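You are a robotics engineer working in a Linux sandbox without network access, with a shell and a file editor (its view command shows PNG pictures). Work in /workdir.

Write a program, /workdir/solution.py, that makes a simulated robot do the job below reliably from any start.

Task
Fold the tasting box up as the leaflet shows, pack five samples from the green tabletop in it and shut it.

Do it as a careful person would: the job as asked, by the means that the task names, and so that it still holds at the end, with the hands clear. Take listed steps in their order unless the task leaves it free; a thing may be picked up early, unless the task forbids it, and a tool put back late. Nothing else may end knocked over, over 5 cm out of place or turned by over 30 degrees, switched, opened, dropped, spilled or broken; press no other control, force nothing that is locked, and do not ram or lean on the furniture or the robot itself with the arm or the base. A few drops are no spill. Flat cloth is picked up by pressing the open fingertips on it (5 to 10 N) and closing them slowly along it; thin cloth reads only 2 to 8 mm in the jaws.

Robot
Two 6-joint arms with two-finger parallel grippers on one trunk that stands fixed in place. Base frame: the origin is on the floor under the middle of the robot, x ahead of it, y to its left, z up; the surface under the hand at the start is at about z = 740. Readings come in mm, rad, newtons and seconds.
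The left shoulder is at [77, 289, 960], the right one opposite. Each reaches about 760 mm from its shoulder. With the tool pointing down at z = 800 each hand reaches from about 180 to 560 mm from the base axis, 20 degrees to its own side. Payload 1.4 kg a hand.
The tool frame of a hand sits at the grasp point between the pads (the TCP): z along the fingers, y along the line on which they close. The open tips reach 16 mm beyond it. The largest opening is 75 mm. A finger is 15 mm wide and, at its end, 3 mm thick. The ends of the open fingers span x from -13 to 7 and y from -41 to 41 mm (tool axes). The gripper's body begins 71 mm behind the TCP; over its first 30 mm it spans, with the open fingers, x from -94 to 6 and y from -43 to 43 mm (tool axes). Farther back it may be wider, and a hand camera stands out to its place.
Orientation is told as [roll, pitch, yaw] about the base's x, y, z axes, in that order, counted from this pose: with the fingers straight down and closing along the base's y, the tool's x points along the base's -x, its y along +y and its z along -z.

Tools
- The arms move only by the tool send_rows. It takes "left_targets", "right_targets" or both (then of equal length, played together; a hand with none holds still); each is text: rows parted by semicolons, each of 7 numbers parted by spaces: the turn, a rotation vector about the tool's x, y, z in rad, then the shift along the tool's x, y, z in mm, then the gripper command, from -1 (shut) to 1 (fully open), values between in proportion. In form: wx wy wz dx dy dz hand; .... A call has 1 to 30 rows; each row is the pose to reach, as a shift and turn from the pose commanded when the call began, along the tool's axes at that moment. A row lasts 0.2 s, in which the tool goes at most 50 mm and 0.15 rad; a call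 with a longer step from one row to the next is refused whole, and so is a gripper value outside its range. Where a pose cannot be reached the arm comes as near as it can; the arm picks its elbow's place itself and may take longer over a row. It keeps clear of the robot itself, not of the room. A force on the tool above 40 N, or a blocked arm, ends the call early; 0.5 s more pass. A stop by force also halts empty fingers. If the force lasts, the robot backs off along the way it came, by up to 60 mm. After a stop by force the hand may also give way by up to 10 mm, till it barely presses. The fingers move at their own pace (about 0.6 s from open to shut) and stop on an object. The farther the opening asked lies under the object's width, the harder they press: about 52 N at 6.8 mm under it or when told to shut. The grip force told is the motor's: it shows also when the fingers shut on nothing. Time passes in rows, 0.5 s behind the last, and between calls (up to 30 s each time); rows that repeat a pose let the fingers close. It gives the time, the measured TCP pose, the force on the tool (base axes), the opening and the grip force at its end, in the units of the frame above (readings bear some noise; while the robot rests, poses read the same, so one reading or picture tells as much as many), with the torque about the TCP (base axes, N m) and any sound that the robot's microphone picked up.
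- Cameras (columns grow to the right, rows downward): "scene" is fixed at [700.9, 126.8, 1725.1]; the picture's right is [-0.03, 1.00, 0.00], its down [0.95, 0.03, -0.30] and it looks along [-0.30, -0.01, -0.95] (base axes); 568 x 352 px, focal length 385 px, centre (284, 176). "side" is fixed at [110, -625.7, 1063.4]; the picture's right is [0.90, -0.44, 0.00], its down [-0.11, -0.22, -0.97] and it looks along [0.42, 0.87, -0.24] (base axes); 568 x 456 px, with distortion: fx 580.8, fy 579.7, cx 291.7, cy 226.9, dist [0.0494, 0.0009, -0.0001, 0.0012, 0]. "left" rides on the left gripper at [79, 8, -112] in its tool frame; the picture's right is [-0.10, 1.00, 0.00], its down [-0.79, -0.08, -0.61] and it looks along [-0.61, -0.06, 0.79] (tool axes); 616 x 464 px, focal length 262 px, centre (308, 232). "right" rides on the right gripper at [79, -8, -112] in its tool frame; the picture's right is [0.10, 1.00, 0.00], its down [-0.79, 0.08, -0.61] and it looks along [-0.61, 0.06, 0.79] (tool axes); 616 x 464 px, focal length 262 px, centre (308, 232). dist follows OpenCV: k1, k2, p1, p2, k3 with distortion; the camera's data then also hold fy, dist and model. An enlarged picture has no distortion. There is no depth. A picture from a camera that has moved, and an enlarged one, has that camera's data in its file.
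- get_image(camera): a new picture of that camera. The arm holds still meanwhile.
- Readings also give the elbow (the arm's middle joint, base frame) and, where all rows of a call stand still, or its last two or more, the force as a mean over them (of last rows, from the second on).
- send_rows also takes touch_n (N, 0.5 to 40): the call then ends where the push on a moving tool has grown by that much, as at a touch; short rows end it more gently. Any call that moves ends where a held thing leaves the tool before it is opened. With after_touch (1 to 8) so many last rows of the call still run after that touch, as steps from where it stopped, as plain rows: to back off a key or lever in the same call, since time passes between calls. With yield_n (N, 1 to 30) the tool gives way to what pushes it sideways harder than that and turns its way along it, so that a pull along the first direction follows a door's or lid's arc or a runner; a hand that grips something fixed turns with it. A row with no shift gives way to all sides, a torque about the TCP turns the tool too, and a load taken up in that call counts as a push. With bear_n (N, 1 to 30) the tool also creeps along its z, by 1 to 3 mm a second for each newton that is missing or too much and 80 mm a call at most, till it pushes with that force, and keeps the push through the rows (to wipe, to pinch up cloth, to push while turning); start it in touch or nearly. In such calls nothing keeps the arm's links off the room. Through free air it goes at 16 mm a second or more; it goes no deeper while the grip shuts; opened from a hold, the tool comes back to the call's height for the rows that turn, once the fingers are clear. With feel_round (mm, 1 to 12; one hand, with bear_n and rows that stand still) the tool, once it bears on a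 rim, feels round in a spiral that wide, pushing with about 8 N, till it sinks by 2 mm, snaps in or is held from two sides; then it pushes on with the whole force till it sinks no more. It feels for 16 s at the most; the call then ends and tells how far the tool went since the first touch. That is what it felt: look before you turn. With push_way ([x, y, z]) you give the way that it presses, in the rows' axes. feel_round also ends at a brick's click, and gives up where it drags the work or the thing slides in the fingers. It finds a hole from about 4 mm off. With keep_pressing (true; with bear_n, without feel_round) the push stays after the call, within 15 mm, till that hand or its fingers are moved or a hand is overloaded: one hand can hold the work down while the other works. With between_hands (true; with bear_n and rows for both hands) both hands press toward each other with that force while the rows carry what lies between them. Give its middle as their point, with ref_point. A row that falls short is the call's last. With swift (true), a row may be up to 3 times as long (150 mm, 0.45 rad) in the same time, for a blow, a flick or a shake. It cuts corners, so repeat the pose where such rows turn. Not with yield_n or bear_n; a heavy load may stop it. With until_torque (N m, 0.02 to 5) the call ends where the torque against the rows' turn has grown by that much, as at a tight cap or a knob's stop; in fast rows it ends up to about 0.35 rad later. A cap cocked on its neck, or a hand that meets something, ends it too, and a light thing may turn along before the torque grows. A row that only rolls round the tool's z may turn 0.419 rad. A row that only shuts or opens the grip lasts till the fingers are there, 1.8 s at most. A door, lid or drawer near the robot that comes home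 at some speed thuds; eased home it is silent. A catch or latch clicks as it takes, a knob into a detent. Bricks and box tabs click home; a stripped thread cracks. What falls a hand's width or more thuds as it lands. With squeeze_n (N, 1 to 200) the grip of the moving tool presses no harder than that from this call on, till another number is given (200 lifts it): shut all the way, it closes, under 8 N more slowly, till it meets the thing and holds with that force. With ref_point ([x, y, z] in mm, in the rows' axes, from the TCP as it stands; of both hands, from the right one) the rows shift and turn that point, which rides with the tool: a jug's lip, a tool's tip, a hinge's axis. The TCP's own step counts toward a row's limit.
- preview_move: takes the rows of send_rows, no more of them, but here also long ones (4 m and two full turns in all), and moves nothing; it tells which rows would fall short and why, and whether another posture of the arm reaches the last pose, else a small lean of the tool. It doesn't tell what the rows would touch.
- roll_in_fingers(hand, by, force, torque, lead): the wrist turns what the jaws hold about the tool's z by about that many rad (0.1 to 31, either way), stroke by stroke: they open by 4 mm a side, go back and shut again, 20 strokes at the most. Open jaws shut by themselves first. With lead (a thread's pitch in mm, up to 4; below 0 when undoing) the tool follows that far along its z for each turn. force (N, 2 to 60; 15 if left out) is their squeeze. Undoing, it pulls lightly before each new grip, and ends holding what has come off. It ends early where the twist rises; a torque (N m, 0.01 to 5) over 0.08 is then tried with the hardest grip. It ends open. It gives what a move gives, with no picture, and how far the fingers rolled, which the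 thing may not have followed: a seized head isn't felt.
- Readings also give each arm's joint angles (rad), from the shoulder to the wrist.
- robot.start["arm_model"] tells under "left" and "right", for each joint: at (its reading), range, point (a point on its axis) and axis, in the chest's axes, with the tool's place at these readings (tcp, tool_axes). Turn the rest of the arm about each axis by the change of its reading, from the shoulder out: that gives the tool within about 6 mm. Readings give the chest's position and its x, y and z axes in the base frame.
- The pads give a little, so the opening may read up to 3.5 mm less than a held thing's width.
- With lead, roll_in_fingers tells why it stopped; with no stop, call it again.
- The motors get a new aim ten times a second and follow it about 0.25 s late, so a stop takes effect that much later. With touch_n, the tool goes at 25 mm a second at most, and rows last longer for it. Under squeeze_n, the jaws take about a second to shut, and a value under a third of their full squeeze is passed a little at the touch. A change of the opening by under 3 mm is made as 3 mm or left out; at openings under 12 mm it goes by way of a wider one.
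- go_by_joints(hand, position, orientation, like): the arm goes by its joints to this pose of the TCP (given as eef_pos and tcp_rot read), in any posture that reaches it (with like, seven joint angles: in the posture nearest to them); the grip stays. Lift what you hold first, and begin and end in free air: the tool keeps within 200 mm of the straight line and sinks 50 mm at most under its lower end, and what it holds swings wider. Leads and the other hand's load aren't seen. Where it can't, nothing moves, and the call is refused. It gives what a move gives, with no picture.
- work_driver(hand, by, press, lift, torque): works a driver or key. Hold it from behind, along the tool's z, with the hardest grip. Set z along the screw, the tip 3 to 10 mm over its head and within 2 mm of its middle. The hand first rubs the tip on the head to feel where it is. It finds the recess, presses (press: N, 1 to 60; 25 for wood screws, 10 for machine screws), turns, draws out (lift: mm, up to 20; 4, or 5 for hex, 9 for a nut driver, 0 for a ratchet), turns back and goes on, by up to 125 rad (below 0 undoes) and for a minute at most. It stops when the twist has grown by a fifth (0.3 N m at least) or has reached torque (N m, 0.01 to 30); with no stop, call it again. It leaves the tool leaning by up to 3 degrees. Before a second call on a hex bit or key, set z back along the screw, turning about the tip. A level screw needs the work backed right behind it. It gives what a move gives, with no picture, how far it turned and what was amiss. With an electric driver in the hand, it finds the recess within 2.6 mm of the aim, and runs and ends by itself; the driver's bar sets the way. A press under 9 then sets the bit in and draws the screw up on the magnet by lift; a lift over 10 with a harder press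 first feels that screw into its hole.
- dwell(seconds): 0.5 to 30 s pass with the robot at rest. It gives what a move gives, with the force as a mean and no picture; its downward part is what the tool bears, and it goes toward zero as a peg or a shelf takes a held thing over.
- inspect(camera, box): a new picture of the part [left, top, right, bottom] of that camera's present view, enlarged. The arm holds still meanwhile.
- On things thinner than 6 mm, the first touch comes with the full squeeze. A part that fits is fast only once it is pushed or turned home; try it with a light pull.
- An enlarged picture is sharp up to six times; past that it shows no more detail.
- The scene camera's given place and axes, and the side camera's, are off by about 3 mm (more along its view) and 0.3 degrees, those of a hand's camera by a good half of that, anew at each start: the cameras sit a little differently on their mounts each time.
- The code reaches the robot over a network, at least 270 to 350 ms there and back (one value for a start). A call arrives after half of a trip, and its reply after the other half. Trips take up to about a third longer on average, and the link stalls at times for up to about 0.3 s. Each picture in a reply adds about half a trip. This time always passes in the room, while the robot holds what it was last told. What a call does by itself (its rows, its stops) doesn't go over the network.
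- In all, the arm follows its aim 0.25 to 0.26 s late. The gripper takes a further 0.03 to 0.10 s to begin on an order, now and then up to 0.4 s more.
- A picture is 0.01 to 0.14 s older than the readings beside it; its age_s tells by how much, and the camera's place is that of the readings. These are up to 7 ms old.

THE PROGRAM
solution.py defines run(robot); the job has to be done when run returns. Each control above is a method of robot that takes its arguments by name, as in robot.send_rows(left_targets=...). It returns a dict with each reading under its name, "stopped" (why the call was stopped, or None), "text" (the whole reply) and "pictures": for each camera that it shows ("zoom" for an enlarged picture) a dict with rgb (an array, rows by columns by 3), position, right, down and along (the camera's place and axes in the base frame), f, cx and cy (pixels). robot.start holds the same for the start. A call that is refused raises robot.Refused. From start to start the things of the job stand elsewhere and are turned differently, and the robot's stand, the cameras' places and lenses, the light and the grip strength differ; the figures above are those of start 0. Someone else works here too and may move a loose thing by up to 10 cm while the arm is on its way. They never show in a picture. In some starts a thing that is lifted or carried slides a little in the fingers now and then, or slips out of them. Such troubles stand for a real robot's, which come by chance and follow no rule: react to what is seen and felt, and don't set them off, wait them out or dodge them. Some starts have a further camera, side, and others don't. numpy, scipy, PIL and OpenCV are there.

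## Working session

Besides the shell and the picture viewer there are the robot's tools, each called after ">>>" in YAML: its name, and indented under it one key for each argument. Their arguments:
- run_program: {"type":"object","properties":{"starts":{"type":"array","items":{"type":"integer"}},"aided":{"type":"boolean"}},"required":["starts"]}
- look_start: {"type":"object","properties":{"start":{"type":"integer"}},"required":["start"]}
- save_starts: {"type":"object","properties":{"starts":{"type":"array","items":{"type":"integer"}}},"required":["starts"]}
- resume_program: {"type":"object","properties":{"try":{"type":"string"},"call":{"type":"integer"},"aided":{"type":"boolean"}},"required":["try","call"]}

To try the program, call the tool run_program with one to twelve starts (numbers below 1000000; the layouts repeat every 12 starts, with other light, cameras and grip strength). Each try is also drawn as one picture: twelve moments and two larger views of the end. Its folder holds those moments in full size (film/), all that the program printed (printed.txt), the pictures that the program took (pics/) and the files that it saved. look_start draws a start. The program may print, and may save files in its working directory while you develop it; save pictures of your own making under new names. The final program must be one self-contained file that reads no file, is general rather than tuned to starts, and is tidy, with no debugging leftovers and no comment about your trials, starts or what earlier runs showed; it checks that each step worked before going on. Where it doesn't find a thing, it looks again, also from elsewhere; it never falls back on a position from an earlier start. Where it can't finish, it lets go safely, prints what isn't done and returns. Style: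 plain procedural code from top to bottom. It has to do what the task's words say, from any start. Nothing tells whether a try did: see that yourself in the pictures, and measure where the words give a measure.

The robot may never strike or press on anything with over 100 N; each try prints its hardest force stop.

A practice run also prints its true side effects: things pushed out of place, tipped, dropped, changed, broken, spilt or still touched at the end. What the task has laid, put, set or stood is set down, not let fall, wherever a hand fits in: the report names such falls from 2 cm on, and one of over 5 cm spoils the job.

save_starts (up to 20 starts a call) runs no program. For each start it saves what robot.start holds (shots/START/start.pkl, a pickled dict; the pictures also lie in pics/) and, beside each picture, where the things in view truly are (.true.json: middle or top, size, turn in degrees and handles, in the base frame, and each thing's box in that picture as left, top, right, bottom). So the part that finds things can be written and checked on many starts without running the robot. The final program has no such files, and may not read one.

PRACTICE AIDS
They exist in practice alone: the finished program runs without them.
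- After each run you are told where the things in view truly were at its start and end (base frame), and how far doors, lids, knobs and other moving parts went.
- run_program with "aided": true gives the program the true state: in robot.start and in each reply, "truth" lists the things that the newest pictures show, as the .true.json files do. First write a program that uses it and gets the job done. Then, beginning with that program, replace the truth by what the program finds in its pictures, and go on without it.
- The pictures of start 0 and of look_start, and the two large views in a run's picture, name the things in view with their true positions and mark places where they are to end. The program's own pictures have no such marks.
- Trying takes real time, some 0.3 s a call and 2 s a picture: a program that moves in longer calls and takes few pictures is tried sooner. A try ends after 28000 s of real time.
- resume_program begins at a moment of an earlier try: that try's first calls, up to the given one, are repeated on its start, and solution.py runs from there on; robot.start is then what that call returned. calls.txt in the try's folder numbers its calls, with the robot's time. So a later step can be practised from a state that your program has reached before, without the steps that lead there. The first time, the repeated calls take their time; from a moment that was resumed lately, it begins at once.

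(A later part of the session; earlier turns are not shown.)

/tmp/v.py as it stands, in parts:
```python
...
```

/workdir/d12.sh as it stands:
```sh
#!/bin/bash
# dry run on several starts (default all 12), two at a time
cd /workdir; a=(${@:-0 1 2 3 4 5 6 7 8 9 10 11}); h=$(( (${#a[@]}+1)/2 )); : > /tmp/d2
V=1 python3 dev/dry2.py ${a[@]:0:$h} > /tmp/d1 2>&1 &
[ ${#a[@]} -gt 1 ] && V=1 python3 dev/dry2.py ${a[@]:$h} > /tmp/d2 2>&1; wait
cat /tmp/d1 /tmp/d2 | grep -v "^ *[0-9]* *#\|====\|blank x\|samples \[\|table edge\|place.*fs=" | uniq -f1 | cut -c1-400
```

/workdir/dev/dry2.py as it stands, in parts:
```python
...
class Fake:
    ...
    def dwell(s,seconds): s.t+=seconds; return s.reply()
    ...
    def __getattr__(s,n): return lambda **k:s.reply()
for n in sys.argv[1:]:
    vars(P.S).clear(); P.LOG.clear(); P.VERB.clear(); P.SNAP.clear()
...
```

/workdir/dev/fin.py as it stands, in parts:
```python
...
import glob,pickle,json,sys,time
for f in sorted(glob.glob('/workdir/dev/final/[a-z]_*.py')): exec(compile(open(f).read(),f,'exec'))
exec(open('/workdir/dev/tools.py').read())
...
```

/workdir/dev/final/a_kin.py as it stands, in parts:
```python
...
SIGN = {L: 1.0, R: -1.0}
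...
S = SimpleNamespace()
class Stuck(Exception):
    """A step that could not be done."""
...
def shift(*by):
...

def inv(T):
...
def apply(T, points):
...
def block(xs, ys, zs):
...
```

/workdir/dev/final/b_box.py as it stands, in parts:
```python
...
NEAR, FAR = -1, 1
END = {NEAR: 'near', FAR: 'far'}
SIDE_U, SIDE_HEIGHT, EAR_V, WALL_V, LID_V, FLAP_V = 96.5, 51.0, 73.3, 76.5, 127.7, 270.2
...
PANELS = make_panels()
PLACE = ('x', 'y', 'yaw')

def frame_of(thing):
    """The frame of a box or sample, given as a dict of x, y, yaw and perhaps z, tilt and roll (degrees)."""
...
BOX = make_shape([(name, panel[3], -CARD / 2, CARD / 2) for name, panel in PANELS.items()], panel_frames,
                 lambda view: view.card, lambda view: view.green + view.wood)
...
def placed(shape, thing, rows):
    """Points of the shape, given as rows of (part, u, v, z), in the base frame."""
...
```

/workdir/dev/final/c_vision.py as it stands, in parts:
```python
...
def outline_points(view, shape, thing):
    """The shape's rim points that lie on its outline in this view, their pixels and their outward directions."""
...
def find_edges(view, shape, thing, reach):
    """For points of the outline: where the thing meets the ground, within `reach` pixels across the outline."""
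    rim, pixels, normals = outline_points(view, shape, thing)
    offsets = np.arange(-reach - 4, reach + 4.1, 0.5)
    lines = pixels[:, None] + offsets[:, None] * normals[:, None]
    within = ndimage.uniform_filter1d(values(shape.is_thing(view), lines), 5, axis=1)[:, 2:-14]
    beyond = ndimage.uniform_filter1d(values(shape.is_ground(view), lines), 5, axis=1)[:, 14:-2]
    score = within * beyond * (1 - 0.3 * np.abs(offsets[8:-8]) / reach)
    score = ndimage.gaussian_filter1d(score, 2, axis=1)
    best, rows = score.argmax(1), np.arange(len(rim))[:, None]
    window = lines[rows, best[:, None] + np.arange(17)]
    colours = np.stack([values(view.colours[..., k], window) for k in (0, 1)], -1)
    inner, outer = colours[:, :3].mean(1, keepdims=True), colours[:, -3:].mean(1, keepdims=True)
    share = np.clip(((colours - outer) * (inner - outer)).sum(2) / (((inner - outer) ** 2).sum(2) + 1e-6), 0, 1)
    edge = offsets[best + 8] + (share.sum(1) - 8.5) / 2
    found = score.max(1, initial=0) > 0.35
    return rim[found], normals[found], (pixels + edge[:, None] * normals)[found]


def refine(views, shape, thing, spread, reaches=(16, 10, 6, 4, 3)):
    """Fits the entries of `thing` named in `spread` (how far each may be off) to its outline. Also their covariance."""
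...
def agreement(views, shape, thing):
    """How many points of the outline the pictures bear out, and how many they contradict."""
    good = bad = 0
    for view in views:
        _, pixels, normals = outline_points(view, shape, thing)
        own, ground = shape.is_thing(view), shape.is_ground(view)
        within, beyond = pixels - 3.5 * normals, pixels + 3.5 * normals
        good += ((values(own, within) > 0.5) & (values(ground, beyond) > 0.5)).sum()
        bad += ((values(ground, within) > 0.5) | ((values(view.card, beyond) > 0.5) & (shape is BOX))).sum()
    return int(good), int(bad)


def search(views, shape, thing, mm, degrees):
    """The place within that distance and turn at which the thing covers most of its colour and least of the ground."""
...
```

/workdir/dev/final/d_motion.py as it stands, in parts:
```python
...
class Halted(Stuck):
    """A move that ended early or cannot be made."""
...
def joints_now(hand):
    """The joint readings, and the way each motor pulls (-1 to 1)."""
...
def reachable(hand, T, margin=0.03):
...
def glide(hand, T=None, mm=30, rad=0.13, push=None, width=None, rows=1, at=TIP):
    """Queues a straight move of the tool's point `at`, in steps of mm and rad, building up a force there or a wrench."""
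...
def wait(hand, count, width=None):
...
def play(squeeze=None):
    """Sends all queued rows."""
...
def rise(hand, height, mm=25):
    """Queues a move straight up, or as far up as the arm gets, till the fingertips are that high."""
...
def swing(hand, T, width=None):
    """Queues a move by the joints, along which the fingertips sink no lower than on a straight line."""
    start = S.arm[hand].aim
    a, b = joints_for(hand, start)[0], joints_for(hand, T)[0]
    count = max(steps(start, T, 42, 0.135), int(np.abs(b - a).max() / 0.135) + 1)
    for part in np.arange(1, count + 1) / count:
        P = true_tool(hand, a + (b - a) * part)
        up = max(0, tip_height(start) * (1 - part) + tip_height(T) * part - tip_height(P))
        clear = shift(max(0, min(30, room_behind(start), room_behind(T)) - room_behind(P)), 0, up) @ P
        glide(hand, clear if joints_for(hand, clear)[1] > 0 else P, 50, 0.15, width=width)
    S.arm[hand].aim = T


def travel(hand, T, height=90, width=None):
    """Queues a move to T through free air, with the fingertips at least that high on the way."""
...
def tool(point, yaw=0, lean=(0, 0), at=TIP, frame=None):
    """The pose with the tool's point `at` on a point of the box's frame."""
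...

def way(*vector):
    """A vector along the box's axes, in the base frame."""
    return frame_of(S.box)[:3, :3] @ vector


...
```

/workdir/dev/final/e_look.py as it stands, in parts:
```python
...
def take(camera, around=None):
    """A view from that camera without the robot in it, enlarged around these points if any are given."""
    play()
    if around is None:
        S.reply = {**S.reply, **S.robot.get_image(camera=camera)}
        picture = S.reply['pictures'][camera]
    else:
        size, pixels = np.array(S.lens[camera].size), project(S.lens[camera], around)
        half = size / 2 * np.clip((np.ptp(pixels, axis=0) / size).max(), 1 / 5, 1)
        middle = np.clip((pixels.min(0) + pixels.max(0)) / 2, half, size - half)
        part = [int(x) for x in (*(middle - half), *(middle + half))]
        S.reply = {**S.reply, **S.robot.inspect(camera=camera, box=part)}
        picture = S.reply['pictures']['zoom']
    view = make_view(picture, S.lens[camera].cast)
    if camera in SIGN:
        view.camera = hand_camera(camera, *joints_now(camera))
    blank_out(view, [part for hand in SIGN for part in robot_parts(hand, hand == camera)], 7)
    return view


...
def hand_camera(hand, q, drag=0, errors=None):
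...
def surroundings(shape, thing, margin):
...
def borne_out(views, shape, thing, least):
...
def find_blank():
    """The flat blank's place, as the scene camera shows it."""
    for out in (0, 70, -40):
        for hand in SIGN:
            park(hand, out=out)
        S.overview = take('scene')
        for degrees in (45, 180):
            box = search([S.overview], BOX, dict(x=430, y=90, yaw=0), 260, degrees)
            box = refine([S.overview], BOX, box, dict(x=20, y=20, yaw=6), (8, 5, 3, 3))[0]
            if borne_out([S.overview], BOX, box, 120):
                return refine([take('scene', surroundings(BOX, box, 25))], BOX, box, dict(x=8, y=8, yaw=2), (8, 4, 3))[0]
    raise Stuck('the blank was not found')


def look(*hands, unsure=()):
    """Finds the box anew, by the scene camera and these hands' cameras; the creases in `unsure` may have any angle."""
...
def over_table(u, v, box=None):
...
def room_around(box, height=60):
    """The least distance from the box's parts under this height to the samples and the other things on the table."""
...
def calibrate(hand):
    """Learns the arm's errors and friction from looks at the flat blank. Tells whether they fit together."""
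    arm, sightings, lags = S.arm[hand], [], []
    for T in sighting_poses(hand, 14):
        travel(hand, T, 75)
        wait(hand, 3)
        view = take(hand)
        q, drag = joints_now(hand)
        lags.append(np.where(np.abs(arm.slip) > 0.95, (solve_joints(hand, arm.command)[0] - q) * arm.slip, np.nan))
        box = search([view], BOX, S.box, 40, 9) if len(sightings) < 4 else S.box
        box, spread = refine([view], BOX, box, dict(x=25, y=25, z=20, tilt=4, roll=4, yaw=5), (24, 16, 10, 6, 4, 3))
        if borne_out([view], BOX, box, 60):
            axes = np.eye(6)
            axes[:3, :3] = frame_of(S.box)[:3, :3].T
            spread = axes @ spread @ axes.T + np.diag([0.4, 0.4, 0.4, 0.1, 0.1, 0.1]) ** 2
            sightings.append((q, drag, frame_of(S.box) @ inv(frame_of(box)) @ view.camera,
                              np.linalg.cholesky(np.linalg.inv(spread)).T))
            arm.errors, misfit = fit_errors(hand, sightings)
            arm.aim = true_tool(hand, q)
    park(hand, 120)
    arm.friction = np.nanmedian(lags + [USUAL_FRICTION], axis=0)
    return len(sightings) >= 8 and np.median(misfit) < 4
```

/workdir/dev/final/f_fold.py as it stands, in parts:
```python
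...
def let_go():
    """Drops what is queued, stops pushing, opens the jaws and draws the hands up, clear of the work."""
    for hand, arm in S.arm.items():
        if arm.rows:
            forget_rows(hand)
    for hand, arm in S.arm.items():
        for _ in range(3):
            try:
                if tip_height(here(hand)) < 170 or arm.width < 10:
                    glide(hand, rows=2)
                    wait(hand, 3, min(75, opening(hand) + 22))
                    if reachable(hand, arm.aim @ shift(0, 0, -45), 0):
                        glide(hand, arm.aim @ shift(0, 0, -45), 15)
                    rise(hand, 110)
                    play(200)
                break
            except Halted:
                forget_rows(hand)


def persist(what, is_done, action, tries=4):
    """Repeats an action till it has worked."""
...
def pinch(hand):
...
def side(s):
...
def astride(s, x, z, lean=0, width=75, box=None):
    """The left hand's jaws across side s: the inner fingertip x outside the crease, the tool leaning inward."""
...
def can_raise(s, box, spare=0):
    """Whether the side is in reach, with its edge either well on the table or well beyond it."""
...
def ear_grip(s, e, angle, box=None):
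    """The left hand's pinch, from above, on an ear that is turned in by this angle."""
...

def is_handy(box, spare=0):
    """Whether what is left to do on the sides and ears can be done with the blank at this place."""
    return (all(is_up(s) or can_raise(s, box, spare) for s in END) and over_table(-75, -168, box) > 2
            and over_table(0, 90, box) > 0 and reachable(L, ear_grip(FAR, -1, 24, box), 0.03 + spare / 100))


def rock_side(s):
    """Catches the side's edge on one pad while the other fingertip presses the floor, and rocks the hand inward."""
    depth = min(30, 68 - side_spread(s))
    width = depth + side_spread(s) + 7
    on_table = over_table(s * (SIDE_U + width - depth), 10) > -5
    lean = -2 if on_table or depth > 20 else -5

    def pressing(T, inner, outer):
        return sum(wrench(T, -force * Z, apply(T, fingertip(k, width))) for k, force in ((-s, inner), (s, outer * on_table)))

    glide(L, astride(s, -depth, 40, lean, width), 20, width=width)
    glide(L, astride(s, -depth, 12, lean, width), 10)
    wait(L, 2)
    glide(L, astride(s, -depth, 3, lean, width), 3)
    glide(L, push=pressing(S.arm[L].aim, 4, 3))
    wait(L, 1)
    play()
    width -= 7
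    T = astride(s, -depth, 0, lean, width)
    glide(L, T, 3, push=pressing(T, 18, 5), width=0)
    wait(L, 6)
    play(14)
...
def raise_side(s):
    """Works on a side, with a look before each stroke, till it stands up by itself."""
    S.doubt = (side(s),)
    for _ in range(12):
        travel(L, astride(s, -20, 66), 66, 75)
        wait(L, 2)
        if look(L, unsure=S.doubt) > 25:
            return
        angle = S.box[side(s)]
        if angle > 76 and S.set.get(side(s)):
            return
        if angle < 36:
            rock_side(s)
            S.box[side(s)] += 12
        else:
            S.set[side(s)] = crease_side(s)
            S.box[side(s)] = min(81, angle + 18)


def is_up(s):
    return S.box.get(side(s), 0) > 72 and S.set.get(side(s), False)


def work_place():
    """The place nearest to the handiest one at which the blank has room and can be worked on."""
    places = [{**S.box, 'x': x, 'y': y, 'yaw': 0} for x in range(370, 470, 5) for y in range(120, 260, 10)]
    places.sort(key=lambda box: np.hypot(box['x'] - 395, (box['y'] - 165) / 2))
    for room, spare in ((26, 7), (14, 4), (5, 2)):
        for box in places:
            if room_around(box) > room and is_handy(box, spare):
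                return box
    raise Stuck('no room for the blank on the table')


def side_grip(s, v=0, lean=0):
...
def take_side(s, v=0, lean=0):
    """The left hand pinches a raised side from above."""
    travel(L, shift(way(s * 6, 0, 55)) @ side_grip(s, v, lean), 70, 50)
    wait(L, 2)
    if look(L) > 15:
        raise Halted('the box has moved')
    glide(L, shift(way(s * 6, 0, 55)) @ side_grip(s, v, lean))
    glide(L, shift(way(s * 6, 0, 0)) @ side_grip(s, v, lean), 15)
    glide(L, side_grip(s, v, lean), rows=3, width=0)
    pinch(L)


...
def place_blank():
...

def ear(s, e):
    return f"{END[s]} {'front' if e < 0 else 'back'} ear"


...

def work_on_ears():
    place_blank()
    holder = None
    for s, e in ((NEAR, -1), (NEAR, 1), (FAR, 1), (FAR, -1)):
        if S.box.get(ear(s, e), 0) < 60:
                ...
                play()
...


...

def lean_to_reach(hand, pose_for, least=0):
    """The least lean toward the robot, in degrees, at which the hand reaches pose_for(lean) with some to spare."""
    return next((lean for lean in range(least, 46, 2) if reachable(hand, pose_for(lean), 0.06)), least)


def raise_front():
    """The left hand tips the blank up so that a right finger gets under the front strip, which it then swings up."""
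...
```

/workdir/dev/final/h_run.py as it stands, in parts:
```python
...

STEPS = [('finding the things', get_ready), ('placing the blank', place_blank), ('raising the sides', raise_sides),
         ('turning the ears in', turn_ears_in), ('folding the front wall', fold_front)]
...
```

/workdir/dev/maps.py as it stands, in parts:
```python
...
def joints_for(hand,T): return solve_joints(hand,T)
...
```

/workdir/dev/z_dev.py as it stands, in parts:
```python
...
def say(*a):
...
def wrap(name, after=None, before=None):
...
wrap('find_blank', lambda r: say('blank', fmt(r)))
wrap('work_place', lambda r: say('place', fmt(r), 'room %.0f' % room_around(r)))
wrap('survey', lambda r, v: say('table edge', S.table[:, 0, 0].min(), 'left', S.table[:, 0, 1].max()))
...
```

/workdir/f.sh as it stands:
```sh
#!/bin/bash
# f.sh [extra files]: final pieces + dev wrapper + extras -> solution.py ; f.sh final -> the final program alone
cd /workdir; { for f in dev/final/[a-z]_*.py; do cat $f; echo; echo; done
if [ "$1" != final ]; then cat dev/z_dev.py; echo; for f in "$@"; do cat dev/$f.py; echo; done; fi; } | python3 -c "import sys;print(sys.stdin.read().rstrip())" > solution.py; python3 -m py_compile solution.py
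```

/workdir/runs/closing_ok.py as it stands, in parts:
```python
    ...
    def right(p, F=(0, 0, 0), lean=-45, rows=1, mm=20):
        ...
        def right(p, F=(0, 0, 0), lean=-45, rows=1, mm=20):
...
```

```bash
cd /workdir
python3 - <<'E'
def sub(f,a,b,n=1):
    s=open(f).read(); assert s.count(a)>=1,(f,a); open(f,'w').write(s.replace(a,b) if n==0 else s.replace(a,b,n))
e='dev/final/e_look.py'
sub(e,'''    play()
    if around is None:''','''    for hand, arm in S.arm.items():
        wait(hand, 2 * bool(arm.rows))
    play()
    if around is None:''')
sub(e,'''    if camera in SIGN:
        view.camera = hand_camera(camera, *joints_now(camera))
''','''    view.camera = hand_camera(camera, *joints_now(camera)) if camera in SIGN else S.lens[camera].camera
''')
sub(e,'''            box = refine([S.overview], BOX, box, dict(x=20, y=20, yaw=6), (8, 5, 3, 3))[0]
            if borne_out([S.overview], BOX, box, 120):
                return refine([take('scene', surroundings(BOX, box, 25))], BOX, box, dict(x=8, y=8, yaw=2), (8, 4, 3))[0]
''','''            box = refine([S.overview], BOX, box, dict(x=20, y=20, z=15, yaw=6), (8, 5, 3, 3))[0]
            if borne_out([S.overview], BOX, box, 120):
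                view = take('scene', surroundings(BOX, box, 25))
                box = refine([view], BOX, box, dict(x=8, y=8, z=15, yaw=2), (8, 4, 3))[0]
                S.overview.camera = S.lens['scene'].camera = shift(0, 0, -box.pop('z')) @ view.camera
                return box
''')
sub(e,'''"""The flat blank's place, as the scene camera shows it."""''','''"""The flat blank's place, as the scene camera shows it. Its size there puts the camera's height right."""''')
sub(e,"        wait(hand, 3)\n        view = take(hand)","        wait(hand, 1)\n        view = take(hand)")
sub(e,"    arm, sightings, lags = S.arm[hand], [], []","    arm, sightings, lags, misfit = S.arm[hand], [], [], None")
v='dev/final/c_vision.py'
sub(v,'''        _, pixels, normals = outline_points(view, shape, thing)
        own, ground = shape.is_thing(view), shape.is_ground(view)
        within, beyond = pixels - 3.5 * normals, pixels + 3.5 * normals
''','''        rim, pixels, normals = outline_points(view, shape, thing)
        own, ground = shape.is_thing(view), shape.is_ground(view)
        across = normals * np.clip(3.5 * view.f / apply(inv(view.camera), placed(shape, thing, rim))[:, 2:], 3.5, 8)
        within, beyond = pixels - across, pixels + across
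''')
d='dev/final/d_motion.py'
sub(d,'''    a, b = joints_for(hand, start)[0], joints_for(hand, T)[0]
''','''    a, (b, margin) = joints_for(hand, start)[0], joints_for(hand, T)
    if margin < -0.02:
        raise Halted(f'the {hand} hand cannot reach there')
''')
f='dev/final/f_fold.py'
s=open(f).read()
i,j=s.index('def work_place():'),s.index('def ear(s, e):')
new='''def side_grip(s, v=0, lean=0, box=None):
    return tool((s * SIDE_U, v, 15), -90, (0, lean), frame=frame_of(box or S.box))


def take_side(s, v=0, lean=0):
    """The left hand pinches a raised side from above."""
    travel(L, shift(way(s * 6, 0, 55)) @ side_grip(s, v, lean), 70, 50)
    if look(L) > 15:
        raise Halted('the box has moved')
    glide(L, shift(way(s * 6, 0, 55)) @ side_grip(s, v, lean))
    glide(L, shift(way(s * 6, 0, 0)) @ side_grip(s, v, lean), 15)
    glide(L, side_grip(s, v, lean), rows=3, width=0)
    pinch(L)


def best_place(suits, yaw):
    """The place nearest to the handiest one at which the box has room and that suits with the most to spare."""
    places = [{**S.box, 'x': x, 'y': y, 'yaw': yaw} for x in range(370, 470, 5) for y in range(120, 260, 10)]
    places.sort(key=lambda box: np.hypot(box['x'] - 395, (box['y'] - 165) / 2))
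    for room, spare in ((26, 7), (14, 4), (5, 2), (2, 0)):
        for box in places:
            if room_around(box) > room and over_table(0, 90, box) > 0 and suits(box, spare):
                return box
    raise Stuck('no room for the box on the table')


def route(goal):
    """A place on the way to the goal, by which the box keeps clearest of other things."""
    def between(a, b, part):
        return {**a, **{key: a[key] + (b[key] - a[key]) * part for key in PLACE}}

    def room(via):
        return min(room_around(between(a, b, part)) for a, b in ((S.box, via), (via, goal)) for part in (0.2, 0.4, 0.6, 0.8))

    return max([between(S.box, goal, 0.5), {**S.box, 'y': goal['y']}, {**goal, 'y': S.box['y']},
                {**S.box, 'y': goal['y'], 'yaw': goal['yaw']}], key=lambda via: min(room(via), 20))


def slide(goal):
    """Presses the box's floor with the open fingertips and slides it to the goal, without turning it."""
    def on_floor(box, z=3):
        return tool((u, v, z), -90, frame=frame_of(box))

    S.doubt, via, best = (), route(goal), None
    for u, v in block((-55, -30, -5, 20, 45), (-20, 15, 50), [0])[:, :2]:
        ease = min(min(joints_for(L, on_floor(box, 70))[1] * 100, over_table(u - 38, v, box), 20) for box in (S.box, goal))
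        best = max(best or (ease, u, v), (ease - np.hypot(u, v - 35) / 100, u, v))
    _, u, v = best
    travel(L, on_floor(S.box, 70), 70, 75)
    if look(L) > 15:
        return
    glide(L, on_floor(S.box, 14), 15)
    glide(L, on_floor(S.box), 4)
    glide(L, push=-8 * Z, rows=2)
    for box in (via, goal):
        ahead = on_floor(box)[:3, 3] - S.arm[L].aim[:3, 3]
        push = 6 * ahead / (np.linalg.norm(ahead) + 2) - 8 * Z
        glide(L, push=push, rows=2)
        glide(L, on_floor(box), 10, push=push)
    wait(L, 2)
    glide(L, rows=2)
    rise(L, 70)
    S.box.update({key: goal[key] for key in PLACE})
    look(L)


def carry(goal):
    """Moves the box to the goal by a raised side."""
    S.doubt, via = (), route(goal)
    s = max(filter(is_up, END), key=lambda s: min(joints_for(L, side_grip(s, box=box))[1] for box in (S.box, goal)))
    take_side(s)
    for box in (S.box, via, goal):
        glide(L, shift(0, 0, 4) @ side_grip(s, box=box), 15, 0.06)
    glide(L, side_grip(s, box=goal), 4)
    wait(L, 2)
    wait(L, 3, 40)
    rise(L, 75)
    S.box.update({key: goal[key] for key in PLACE})
    look(L)


def is_near(goal, mm, degrees):
    return np.hypot(S.box['x'] - goal['x'], S.box['y'] - goal['y']) < mm and abs(S.box['yaw'] - goal['yaw']) < degrees


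def work_on_sides():
    down = [s for s in (FAR, NEAR) if not is_up(s)]
    ready = [s for s in down if can_raise(s, S.box)]
    if ready:
        raise_side(max(ready, key=lambda s: S.box.get(side(s), 0) > 8))
    elif len(down) == 1:
        carry(best_place(lambda box, spare: can_raise(down[0], box, spare), 0))
    else:
        slide(best_place(lambda box, spare: can_raise(FAR, box, spare), S.box['yaw']))


def raise_sides():
    persist('raising the sides', lambda: is_up(NEAR) and is_up(FAR), work_on_sides, 14)


def is_handy(box, spare=0):
    """Whether the ears and the front wall can be folded with the box at this place."""
    return over_table(-75, -168, box) > 2 + spare / 2 and reachable(L, ear_grip(FAR, -1, 24, box), 0.03 + spare / 100)


def bring_to_work_place():
    goal = best_place(is_handy, 0)
    persist('moving the box', lambda: is_near(goal, 14, 5) and is_handy(S.box), lambda: carry(goal))


'''
s=s[:i]+new+s[j:]
i,j=s.index('def is_handy(box, spare=0):\n    """Whether what'),s.index('def rock_side')
s=s[:i]+s[j:]
s=s.replace("def work_on_ears():\n    place_blank()","def work_on_ears():\n    bring_to_work_place()")
s=s.replace('''        travel(L, astride(s, -20, 66), 66, 75)
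        wait(L, 2)
        if look(L, unsure=S.doubt) > 25:
            return
        angle = S.box[side(s)]
        if angle > 76 and S.set.get(side(s)):
            return
''','''        travel(L, astride(s, -20, 66), 66, 75)
        if look(L, unsure=S.doubt) > 25 or is_up(s) or not can_raise(s, S.box, -2):
            return
        angle = S.box[side(s)]
''')
s=s.replace("S.box.get(side(s), 0) > 72 and","S.box.get(side(s), 0) > 74 and")
s=s.replace("    wait(L, 2)\n    if look(L)","    if look(L)")
open(f,'w').write(s)
sub('dev/final/h_run.py',"('placing the blank', place_blank), ","")
sub('dev/z_dev.py',"wrap('work_place', lambda r: say(","wrap('best_place', lambda r, *a: say(")
E
./f.sh; time ./d12.sh
```

```text
reached END rs#4 tei#112 ff#153 wall 19
== start 0 time 424 calls 174 pics 58 cpu 19 {('fold_front', 'hands'): (19, 166)}
reached END rs#4 tei#113 ff#147 wall 18
== start 1 time 408 calls 168 pics 56 cpu 18 {('fold_front', 'hands'): (19, 160)}
 130 place x=395 y=170 yaw=0 ns=79 room 27
reached END rs#4 tei#130 ff#164 wall 21
== start 2 time 450 calls 185 pics 62 cpu 21 {('fold_front', 'hands'): (20, 177)}
reached END rs#4 tei#126 ff#167 wall 22
== start 3 time 448 calls 188 pics 66 cpu 22 {('fold_front', 'hands'): (18, 180)}
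   5 place x=390 y=200 yaw=16 room 26
reached END rs#4 tei#119 ff#153 wall 21
== start 4 time 426 calls 174 pics 58 cpu 21 {('fold_front', 'hands'): (22, 166)}
raising the sides: the left hand cannot reach there; looking again
reached END rs#4 tei#118 ff#152 wall 22
== start 5 time 412 calls 173 pics 66 cpu 22 {('raise_sides', 'left joints'): (0, 12), ('fold_front', 'hands'): (19, 165)}
   5 place x=395 y=160 yaw=20 room 135
STUCK in raise_sides raising the sides rs#4
== start 6 time 1833 calls 894 pics 239 cpu 79 {}
   5 place x=395 y=210 yaw=-1 room 32
1831 STUCK raising the sides
reached END rs#4 tei#111 ff#145 wall 19
== start 7 time 410 calls 166 pics 56 cpu 19 {('turn_ears_in', 'right leaflet'): (4, 112), ('fold_front', 'hands'): (19, 158)}
reached END rs#4 tei#143 ff#184 wall 24
== start 8 time 486 calls 205 pics 68 cpu 24 {('fold_front', 'hands'): (21, 197)}
   5 place x=395 y=160 yaw=-5 room 70
reached END rs#4 tei#118 ff#152 wall 16
== start 9 time 434 calls 173 pics 60 cpu 16 {('fold_front', 'hands'): (19, 165)}
 129 place x=395 y=160 yaw=0 ns=80 room 81
reached END rs#4 tei#156 ff#197 wall 19
== start 10 time 512 calls 218 pics 72 cpu 19 {('fold_front', 'hands'): (18, 210)}
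   5 place x=395 y=160 yaw=6 room 33
reached END rs#4 tei#96 ff#137 wall 14
== start 11 time 391 calls 158 pics 54 cpu 14 {('raise_sides', 'left leaflet'): (6, 7), ('fold_front', 'hands'): (19, 150)}
real	2m51.607s
user	5m7.906s
sys	0m2.606s
```

```bash
cd /workdir && grep -A14 "== start 6" /tmp/d2 | cut -c1-120; grep "== start 6" -A2000 /tmp/d2 | sed -n '60,75p' | cut -c1-120;  grep -A12 "== start 5" /tmp/d1 | cut -c1-120
```

```text
== start 6 time 1833 calls 894 pics 239 cpu 79 {}
   4 blank x=489 y=185 yaw=-1
   4 table edge 294.0 left 398.0
   5 samples [[571, -112, 3], [511, -79, -7], [437, -123, -10], [647, -98, 18], [357, -49, 14]]
   5 ==== #4 raise_sides
   5 place x=395 y=210 yaw=-1 room 32
   9   #5 slide l[-5 50 70] e[0 0 0] F[ 1  0 -1] w75.0 N20 
  10 #7 look l moved 2: x=490 y=185 yaw=-1 
  19   #9 slide l[-5 50 70] e[0 0 0] F[ 1  0 -1] w75.0 N20 
  20 #11 look l moved 2: x=397 y=210 yaw=-1 
  22   #12 raise_side l[114  10  66] e[0 0 0] F[ 1  0 -1] w75.0 N20 
  23 #14 look l moved 1: x=398 y=210 yaw=-1 fs=-5 
  26   #15 rock_side l[117  10   2] e[0 0 0] F[ 1  0 -1] w75.0 N20 
  29   #16 rock_side l[113  10  -1] e[0 0 0] F[ 1  0 -1] w60.0 N20 
  31   #17 rock_side l[111  10   7] e[0 0 0] F[ 1  0 -1] w60.0 N20 
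 155   #72 rock_side l[-110   10    7] e[0 0 0] F[ 1  0 -1] w60.0 N20 
 157   #73 rock_side l[-108   10   13] e[0 0 0] F[ 1  0 -1] w60.0 N20 
 158   #74 rock_side l[-105   10   17] e[0 0 0] F[ 1  0 -1] w60.0 N20 
 162   #75 raise_side l[-114   10   66] e[0 0 0] F[ 1  0 -1] w75.0 N20 
 163 #77 look l moved 2: x=411 y=211 yaw=-2 fs=85 ns=14 
 167   #78 rock_side l[-116   10    0] e[0 0 0] F[ 1  0 -1] w75.0 N20 
 169   #79 rock_side l[-112   10   -3] e[0 0 0] F[ 1  0 -1] w60.0 N20 
 171   #80 rock_side l[-110   10    7] e[0 0 0] F[ 1  0 -1] w60.0 N20 
 173   #81 rock_side l[-108   10   13] e[0 0 0] F[ 1  0 -1] w60.0 N20 
 175   #82 rock_side l[-106   10   17] e[0 0 0] F[ 1  0 -1] w60.0 N20 
 179   #83 raise_side l[-114   10   66] e[0 0 0] F[ 1  0 -1] w75.0 N20 
 180 #85 look l moved 1: x=413 y=211 yaw=-2 fs=86 ns=11 
 183   #86 rock_side l[-116   10    0] e[0 0 0] F[ 1  0 -1] w75.0 N20 
 185   #87 rock_side l[-113   10   -3] e[0 0 0] F[ 1  0 -1] w60.0 N20 
 188   #88 rock_side l[-111   10    7] e[0 0 0] F[ 1  0 -1] w60.0 N20 
 190   #89 rock_side l[-109   10   13] e[0 0 0] F[ 1  0 -1] w60.0 N20 
== start 5 time 412 calls 173 pics 66 cpu 22 {('raise_sides', 'left joints'): (0, 12), ('fold_front', 'hands'): (19, 165
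   4 blank x=529 y=31 yaw=20
   4 table edge 340.0 left 398.0
   5 samples [[534, -240, 1], [466, -200, 9], [394, -218, -10], [605, -275, -25], [708, -224, -29]]
   5 ==== #4 raise_sides
   5 place x=395 y=160 yaw=20 room 135
   5 #5 look moved 1: x=529 y=31 yaw=20 
   5 place x=395 y=160 yaw=20 room 135
   6 #6 look moved 1: x=528 y=31 yaw=20 
   6 place x=395 y=160 yaw=20 room 135
   6 #7 look moved 1: x=527 y=32 yaw=20 
   6 place x=395 y=160 yaw=20 room 135
   7 #8 look moved 1: x=527 y=32 yaw=20 
```

```bash
cd /workdir && cat > dev/sub.py <<'E'
def sub(f,a,b,n=1):
    f=f if '/' in f else [x for x in __import__('glob').glob('/workdir/dev/final/'+f+'_*.py')][0]
    s=open(f).read(); assert s.count(a)>=1,(f,a); open(f,'w').write(s.replace(a,b) if n==0 else s.replace(a,b,n))
def redef(f,name,new):
    """replaces the top-level function `name` by the text `new`"""
    import re
    f=f if '/' in f else [x for x in __import__('glob').glob('/workdir/dev/final/'+f+'_*.py')][0]
    s=open(f).read(); i=s.index('def %s('%name) if s.startswith('def %s('%name) else s.index('\ndef %s('%name)+1
    m=re.search(r'\n\n\n\S',s[i:]); j=i+m.start()+3 if m else len(s)
    open(f,'w').write((s[:i]+(new.strip('\n')+'\n\n\n' if new else '')+s[j:]).rstrip('\n')+'\n')
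E
python3 - <<'E'
exec(open('/workdir/dev/sub.py').read())
redef('f','slide','''
def slide(goal):
    """Presses the box's floor with the shut fingers and slides it to the goal, without turning it."""
    def on_floor(box, z=3):
        return tool((-20, 35, z), -90, (-lean, lean / 2), frame=frame_of(box))

    S.doubt, via = (), route(goal)
    lean = lean_to_reach(L, lambda lean: tool((-20, 35, 70), -90, (-lean, lean / 2)))
    travel(L, on_floor(S.box, 70), 70, 0)
    if look(L) > 15:
        return
    glide(L, on_floor(S.box, 14), 15)
    glide(L, on_floor(S.box), 4)
    glide(L, push=-8 * Z, rows=2)
    for box in (via, goal):
        ahead = on_floor(box)[:3, 3] - S.arm[L].aim[:3, 3]
        push = 5 * ahead / (np.linalg.norm(ahead) + 2) - 8 * Z
        glide(L, push=push, rows=2)
        glide(L, on_floor(box), 10, push=push)
    wait(L, 2)
    glide(L, rows=2)
    rise(L, 70)
    S.box.update({key: goal[key] for key in PLACE})
    look(L)
''')
redef('f','lean_to_reach','')
sub('d','def way(','''def lean_to_reach(hand, pose_for, least=0):
    """The least lean toward the robot, in degrees, at which the hand reaches pose_for(lean) with some to spare."""
    return next((lean for lean in range(least, 46, 2) if reachable(hand, pose_for(lean), 0.06)), least)


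def way(''')
sub('/workdir/dev/dry2.py',"for n in sys.argv[1:]:","""if not os.environ.get('LOOK'):
    def look(*hands,**k): P.play(); P.S.robot.dwell(seconds=1); return 0
    P.look=look
for n in sys.argv[1:]:""")
E
./f.sh; time ./d12.sh
```

```text
CRASH in raise_sides rs#4 ~~~~~~~~~~~~~~~~~~~~~~~~~~~~~~~~~~~~~~~~~~~~~~~~~~~~~~~~~~~~^^
  File "/workdir/solution.py", line 1168, in raise_sides
    persist('raising the sides', lambda: is_up(NEAR) and is_up(FAR), work_on_sides, 14)
    ~~~~~~~^^^^^^^^^^^^^^^^^^^^^^^^^^^^^^^^^^^^^^^^^^^^^^^^^^^^^^^^^^^^^^^^^^^^^^^^^^^^
  File "/workdir/solution.py", line 943, in persist
    action()
  File "/workdir/solution.py", line 1160, in work_on_sides
    raise_side(max(ready, key=lambda s: S.box.get(side(s), 0) > 8))
    ~~~~~~~~~~^^^^^^^^^^^^^^^^^^^^^^^^^^^^^^^^^^^^^^^^^^^^^^^^^^^^^
  File "/workdir/solution.py", line 1061, in raise_side
    angle = S.box[side(s)]
            ~~~~~^^^^^^^^^
KeyError: 'far side'

== start 0 time 10 calls 6 pics 3 cpu 3 {}
CRASH in raise_sides rs#4 ~~~~~~~~~~~~~~~~~~~~~~~~~~~~~~~~~~~~~~~~~~~~~~~~~~~~~~~~~~~^^
  File "/workdir/solution.py", line 1168, in raise_sides
    persist('raising the sides', lambda: is_up(NEAR) and is_up(FAR), work_on_sides, 14)
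    ~~~~~~~^^^^^^^^^^^^^^^^^^^^^^^^^^^^^^^^^^^^^^^^^^^^^^^^^^^^^^^^^^^^^^^^^^^^^^^^^^^^
  File "/workdir/solution.py", line 943, in persist
    action()
  File "/workdir/solution.py", line 1160, in work_on_sides
    raise_side(max(ready, key=lambda s: S.box.get(side(s), 0) > 8))
    ~~~~~~~~~~^^^^^^^^^^^^^^^^^^^^^^^^^^^^^^^^^^^^^^^^^^^^^^^^^^^^^
  File "/workdir/solution.py", line 1061, in raise_side
    angle = S.box[side(s)]
            ~~~~~^^^^^^^^^
KeyError: 'near side'

== start 1 time 10 calls 6 pics 3 cpu 3 {}
CRASH in raise_sides rs#4 ~~~~~~~~~~~~~~~~~~~~~~~~~~~~~~~~~~~~~~~~~~~~~~~~~~~~~~~~~~~~^^
  File "/workdir/solution.py", line 1168, in raise_sides
    persist('raising the sides', lambda: is_up(NEAR) and is_up(FAR), work_on_sides, 14)
    ~~~~~~~^^^^^^^^^^^^^^^^^^^^^^^^^^^^^^^^^^^^^^^^^^^^^^^^^^^^^^^^^^^^^^^^^^^^^^^^^^^^
  File "/workdir/solution.py", line 943, in persist
    action()
  File "/workdir/solution.py", line 1160, in work_on_sides
    raise_side(max(ready, key=lambda s: S.box.get(side(s), 0) > 8))
    ~~~~~~~~~~^^^^^^^^^^^^^^^^^^^^^^^^^^^^^^^^^^^^^^^^^^^^^^^^^^^^^
  File "/workdir/solution.py", line 1061, in raise_side
    angle = S.box[side(s)]
            ~~~~~^^^^^^^^^
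KeyError: 'far side'

== start 2 time 10 calls 6 pics 3 cpu 3 {}
CRASH in raise_sides rs#4 ~~~~~~~~~~~~~~~~~~~~~~~~~~~~~~~~~~~~~~~~~~~~~~~~~~~~~~~~~~~~^^
  File "/workdir/solution.py", line 1168, in raise_sides
    persist('raising the sides', lambda: is_up(NEAR) and is_up(FAR), work_on_sides, 14)
    ~~~~~~~^^^^^^^^^^^^^^^^^^^^^^^^^^^^^^^^^^^^^^^^^^^^^^^^^^^^^^^^^^^^^^^^^^^^^^^^^^^^
  File "/workdir/solution.py", line 943, in persist
    action()
  File "/workdir/solution.py", line 1160, in work_on_sides
    raise_side(max(ready, key=lambda s: S.box.get(side(s), 0) > 8))
    ~~~~~~~~~~^^^^^^^^^^^^^^^^^^^^^^^^^^^^^^^^^^^^^^^^^^^^^^^^^^^^^
  File "/workdir/solution.py", line 1061, in raise_side
    angle = S.box[side(s)]
            ~~~~~^^^^^^^^^
KeyError: 'far side'

== start 3 time 22 calls 11 pics 3 cpu 3 {}
   5 place x=390 y=200 yaw=16 room 26
CRASH in raise_sides rs#4 ~~~~~~~~~~~~~~~~~~~~~~~~~~~~~~~~~~~~~~~~~~~~~~~~~~~~~~~~~~~~^^
  File "/workdir/solution.py", line 1168, in raise_sides
    persist('raising the sides', lambda: is_up(NEAR) and is_up(FAR), work_on_sides, 14)
    ~~~~~~~^^^^^^^^^^^^^^^^^^^^^^^^^^^^^^^^^^^^^^^^^^^^^^^^^^^^^^^^^^^^^^^^^^^^^^^^^^^^
  File "/workdir/solution.py", line 943, in persist
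    action()
  File "/workdir/solution.py", line 1160, in work_on_sides
    raise_side(max(ready, key=lambda s: S.box.get(side(s), 0) > 8))
    ~~~~~~~~~~^^^^^^^^^^^^^^^^^^^^^^^^^^^^^^^^^^^^^^^^^^^^^^^^^^^^^
  File "/workdir/solution.py", line 1061, in raise_side
    angle = S.box[side(s)]
            ~~~~~^^^^^^^^^
KeyError: 'far side'

== start 4 time 11 calls 6 pics 3 cpu 3 {}
CRASH in raise_sides rs#4 ~~~~~~~~~~~~~~~~~~~~~~~~~~~~~~~~~~~~~~~~~~~~~~~~~~~~~~~~~~~~^^
  File "/workdir/solution.py", line 1168, in raise_sides
    persist('raising the sides', lambda: is_up(NEAR) and is_up(FAR), work_on_sides, 14)
    ~~~~~~~^^^^^^^^^^^^^^^^^^^^^^^^^^^^^^^^^^^^^^^^^^^^^^^^^^^^^^^^^^^^^^^^^^^^^^^^^^^^
  File "/workdir/solution.py", line 943, in persist
    action()
  File "/workdir/solution.py", line 1160, in work_on_sides
    raise_side(max(ready, key=lambda s: S.box.get(side(s), 0) > 8))
    ~~~~~~~~~~^^^^^^^^^^^^^^^^^^^^^^^^^^^^^^^^^^^^^^^^^^^^^^^^^^^^^
  File "/workdir/solution.py", line 1061, in raise_side
    angle = S.box[side(s)]
            ~~~~~^^^^^^^^^
KeyError: 'far side'

== start 5 time 25 calls 11 pics 3 cpu 3 {}
   5 place x=395 y=160 yaw=20 room 135
CRASH in raise_sides rs#4 ~~~~~~~~~~~~~~~~~~~~~~~~~~~~~~~~~~~~~~~~~~~~~~~~~~~~~~~~~~~~^^
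  File "/workdir/solution.py", line 1168, in raise_sides
    persist('raising the sides', lambda: is_up(NEAR) and is_up(FAR), work_on_sides, 14)
    ~~~~~~~^^^^^^^^^^^^^^^^^^^^^^^^^^^^^^^^^^^^^^^^^^^^^^^^^^^^^^^^^^^^^^^^^^^^^^^^^^^^
  File "/workdir/solution.py", line 943, in persist
    action()
  File "/workdir/solution.py", line 1160, in work_on_sides
    raise_side(max(ready, key=lambda s: S.box.get(side(s), 0) > 8))
    ~~~~~~~~~~^^^^^^^^^^^^^^^^^^^^^^^^^^^^^^^^^^^^^^^^^^^^^^^^^^^^^
  File "/workdir/solution.py", line 1061, in raise_side
    angle = S.box[side(s)]
            ~~~~~^^^^^^^^^
KeyError: 'far side'

== start 6 time 21 calls 10 pics 3 cpu 3 {}
   5 place x=395 y=210 yaw=-1 room 32
CRASH in raise_sides rs#4 ~~~~~~~~~~~~~~~~~~~~~~~~~~~~~~~~~~~~~~~~~~~~~~~~~~~~~~~~~~~~^^
  File "/workdir/solution.py", line 1168, in raise_sides
    persist('raising the sides', lambda: is_up(NEAR) and is_up(FAR), work_on_sides, 14)
    ~~~~~~~^^^^^^^^^^^^^^^^^^^^^^^^^^^^^^^^^^^^^^^^^^^^^^^^^^^^^^^^^^^^^^^^^^^^^^^^^^^^
  File "/workdir/solution.py", line 943, in persist
    action()
  File "/workdir/solution.py", line 1160, in work_on_sides
    raise_side(max(ready, key=lambda s: S.box.get(side(s), 0) > 8))
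    ~~~~~~~~~~^^^^^^^^^^^^^^^^^^^^^^^^^^^^^^^^^^^^^^^^^^^^^^^^^^^^^
  File "/workdir/solution.py", line 1061, in raise_side
    angle = S.box[side(s)]
            ~~~~~^^^^^^^^^
KeyError: 'far side'

== start 7 time 11 calls 6 pics 3 cpu 3 {}
CRASH in raise_sides rs#4 ~~~~~~~~~~~~~~~~~~~~~~~~~~~~~~~~~~~~~~~~~~~~~~~~~~~~~~~~~~~~^^
  File "/workdir/solution.py", line 1168, in raise_sides
    persist('raising the sides', lambda: is_up(NEAR) and is_up(FAR), work_on_sides, 14)
    ~~~~~~~^^^^^^^^^^^^^^^^^^^^^^^^^^^^^^^^^^^^^^^^^^^^^^^^^^^^^^^^^^^^^^^^^^^^^^^^^^^^
  File "/workdir/solution.py", line 943, in persist
    action()
  File "/workdir/solution.py", line 1160, in work_on_sides
    raise_side(max(ready, key=lambda s: S.box.get(side(s), 0) > 8))
    ~~~~~~~~~~^^^^^^^^^^^^^^^^^^^^^^^^^^^^^^^^^^^^^^^^^^^^^^^^^^^^^
  File "/workdir/solution.py", line 1061, in raise_side
    angle = S.box[side(s)]
            ~~~~~^^^^^^^^^
KeyError: 'far side'

== start 8 time 24 calls 11 pics 3 cpu 3 {}
   5 place x=395 y=160 yaw=-5 room 70
CRASH in raise_sides rs#4 ~~~~~~~~~~~~~~~~~~~~~~~~~~~~~~~~~~~~~~~~~~~~~~~~~~~~~~~~~~~^^
  File "/workdir/solution.py", line 1168, in raise_sides
    persist('raising the sides', lambda: is_up(NEAR) and is_up(FAR), work_on_sides, 14)
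    ~~~~~~~^^^^^^^^^^^^^^^^^^^^^^^^^^^^^^^^^^^^^^^^^^^^^^^^^^^^^^^^^^^^^^^^^^^^^^^^^^^^
  File "/workdir/solution.py", line 943, in persist
    action()
  File "/workdir/solution.py", line 1160, in work_on_sides
    raise_side(max(ready, key=lambda s: S.box.get(side(s), 0) > 8))
    ~~~~~~~~~~^^^^^^^^^^^^^^^^^^^^^^^^^^^^^^^^^^^^^^^^^^^^^^^^^^^^^
  File "/workdir/solution.py", line 1061, in raise_side
    angle = S.box[side(s)]
            ~~~~~^^^^^^^^^
KeyError: 'near side'

== start 9 time 10 calls 6 pics 3 cpu 3 {}
CRASH in raise_sides rs#4 ~~~~~~~~~~~~~~~~~~~~~~~~~~~~~~~~~~~~~~~~~~~~~~~~~~~~~~~~~~~~^^
  File "/workdir/solution.py", line 1168, in raise_sides
    persist('raising the sides', lambda: is_up(NEAR) and is_up(FAR), work_on_sides, 14)
    ~~~~~~~^^^^^^^^^^^^^^^^^^^^^^^^^^^^^^^^^^^^^^^^^^^^^^^^^^^^^^^^^^^^^^^^^^^^^^^^^^^^
  File "/workdir/solution.py", line 943, in persist
    action()
  File "/workdir/solution.py", line 1160, in work_on_sides
    raise_side(max(ready, key=lambda s: S.box.get(side(s), 0) > 8))
    ~~~~~~~~~~^^^^^^^^^^^^^^^^^^^^^^^^^^^^^^^^^^^^^^^^^^^^^^^^^^^^^
  File "/workdir/solution.py", line 1061, in raise_side
    angle = S.box[side(s)]
            ~~~~~^^^^^^^^^
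KeyError: 'far side'

== start 10 time 22 calls 11 pics 3 cpu 3 {}
   5 place x=395 y=160 yaw=6 room 33
CRASH in raise_sides rs#4 ~~~~~~~~~~~~~~~~~~~~~~~~~~~~~~~~~~~~~~~~~~~~~~~~~~~~~~~~~~~~^^
  File "/workdir/solution.py", line 1168, in raise_sides
    persist('raising the sides', lambda: is_up(NEAR) and is_up(FAR), work_on_sides, 14)
    ~~~~~~~^^^^^^^^^^^^^^^^^^^^^^^^^^^^^^^^^^^^^^^^^^^^^^^^^^^^^^^^^^^^^^^^^^^^^^^^^^^^
  File "/workdir/solution.py", line 943, in persist
    action()
  File "/workdir/solution.py", line 1160, in work_on_sides
    raise_side(max(ready, key=lambda s: S.box.get(side(s), 0) > 8))
    ~~~~~~~~~~^^^^^^^^^^^^^^^^^^^^^^^^^^^^^^^^^^^^^^^^^^^^^^^^^^^^^
  File "/workdir/solution.py", line 1061, in raise_side
    angle = S.box[side(s)]
            ~~~~~^^^^^^^^^
KeyError: 'far side'

== start 11 time 10 calls 6 pics 3 cpu 3 {}
real	0m18.333s
user	0m33.342s
sys	0m2.258s
```

```bash
cd /workdir && python3 - <<'E'
exec(open('/workdir/dev/sub.py').read())
import re
sub('b',"PLACE = ('x', 'y', 'yaw')","CREASES = list(PANELS)[1:]\nPLACE = ('x', 'y', 'yaw')")
sub('e',"dict(x=430, y=90, yaw=0), 260","dict(dict.fromkeys(CREASES, 0.0), x=430, y=90, yaw=0), 260")
for f in 'ef':
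    p=[x for x in __import__('glob').glob('/workdir/dev/final/'+f+'_*.py')][0]; s=open(p).read()
    s=re.sub(r"box\.get\(([^()]*(?:\([^()]*\))?[^()]*), 0\)",r"box[\1]",s); open(p,'w').write(s)
sub('e',"for name in PANELS if box[name] > 1","for name in CREASES if box[name] > 1")
sub('/workdir/d12.sh','| uniq -f1 | cut -c1-400','| grep -v "~~~\\|^$\\|^  File\\|^    " | cut -c1-300 | awk \'!s[$0]++\' | head -36')
E
grep -n "\.get(" dev/final/[ef]_*.py; ./f.sh; time ./d12.sh
```

```text
dev/final/f_fold.py:157:    return S.box[side(s)] > 74 and S.set.get(side(s), False)
dev/final/f_fold.py:441:    persist('folding the front wall', lambda: S.set.get('front'), work_on_front, 5)
reached END rs#4 tei#80 ff#114 wall 9
== start 0 time 380 calls 129 pics 3 cpu 9 {('fold_front', 'hands'): (19, 123)}
reached END rs#4 tei#85 ff#114 wall 8
== start 1 time 380 calls 129 pics 3 cpu 8 {('fold_front', 'hands'): (19, 123)}
 109 place ns=81 x=395 y=170 yaw=0 room 27
== start 2 time 380 calls 129 pics 3 cpu 8 {('fold_front', 'hands'): (19, 123)}
reached END rs#4 tei#90 ff#119 wall 9
== start 3 time 394 calls 135 pics 3 cpu 9 {('fold_front', 'hands'): (19, 129)}
   5 place x=390 y=200 yaw=16 room 26
reached END rs#4 tei#85 ff#114 wall 9
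== start 4 time 383 calls 129 pics 3 cpu 9 {('fold_front', 'hands'): (19, 123)}
== start 5 time 397 calls 135 pics 3 cpu 9 {('fold_front', 'hands'): (19, 129)}
   5 place x=395 y=160 yaw=20 room 135
reached END rs#4 tei#84 ff#113 wall 9
== start 6 time 382 calls 128 pics 3 cpu 9 {('fold_front', 'hands'): (19, 122)}
   5 place x=395 y=210 yaw=-1 room 32
== start 7 time 383 calls 129 pics 3 cpu 8 {('turn_ears_in', 'right leaflet'): (6, 86), ('fold_front', 'hands'): (19, 123)}
reached END rs#4 tei#90 ff#124 wall 9
== start 8 time 403 calls 139 pics 3 cpu 9 {('fold_front', 'hands'): (19, 133)}
   5 place x=395 y=160 yaw=-5 room 70
== start 9 time 380 calls 129 pics 3 cpu 8 {('fold_front', 'hands'): (19, 123)}
 109 place ns=81 x=395 y=160 yaw=0 room 81
== start 10 time 394 calls 135 pics 3 cpu 9 {('fold_front', 'hands'): (19, 129)}
   5 place x=395 y=160 yaw=6 room 33
== start 11 time 379 calls 129 pics 3 cpu 9 {('raise_sides', 'left leaflet'): (6, 6), ('fold_front', 'hands'): (19, 123)}
real	0m52.634s
user	1m41.110s
sys	0m2.764s
```

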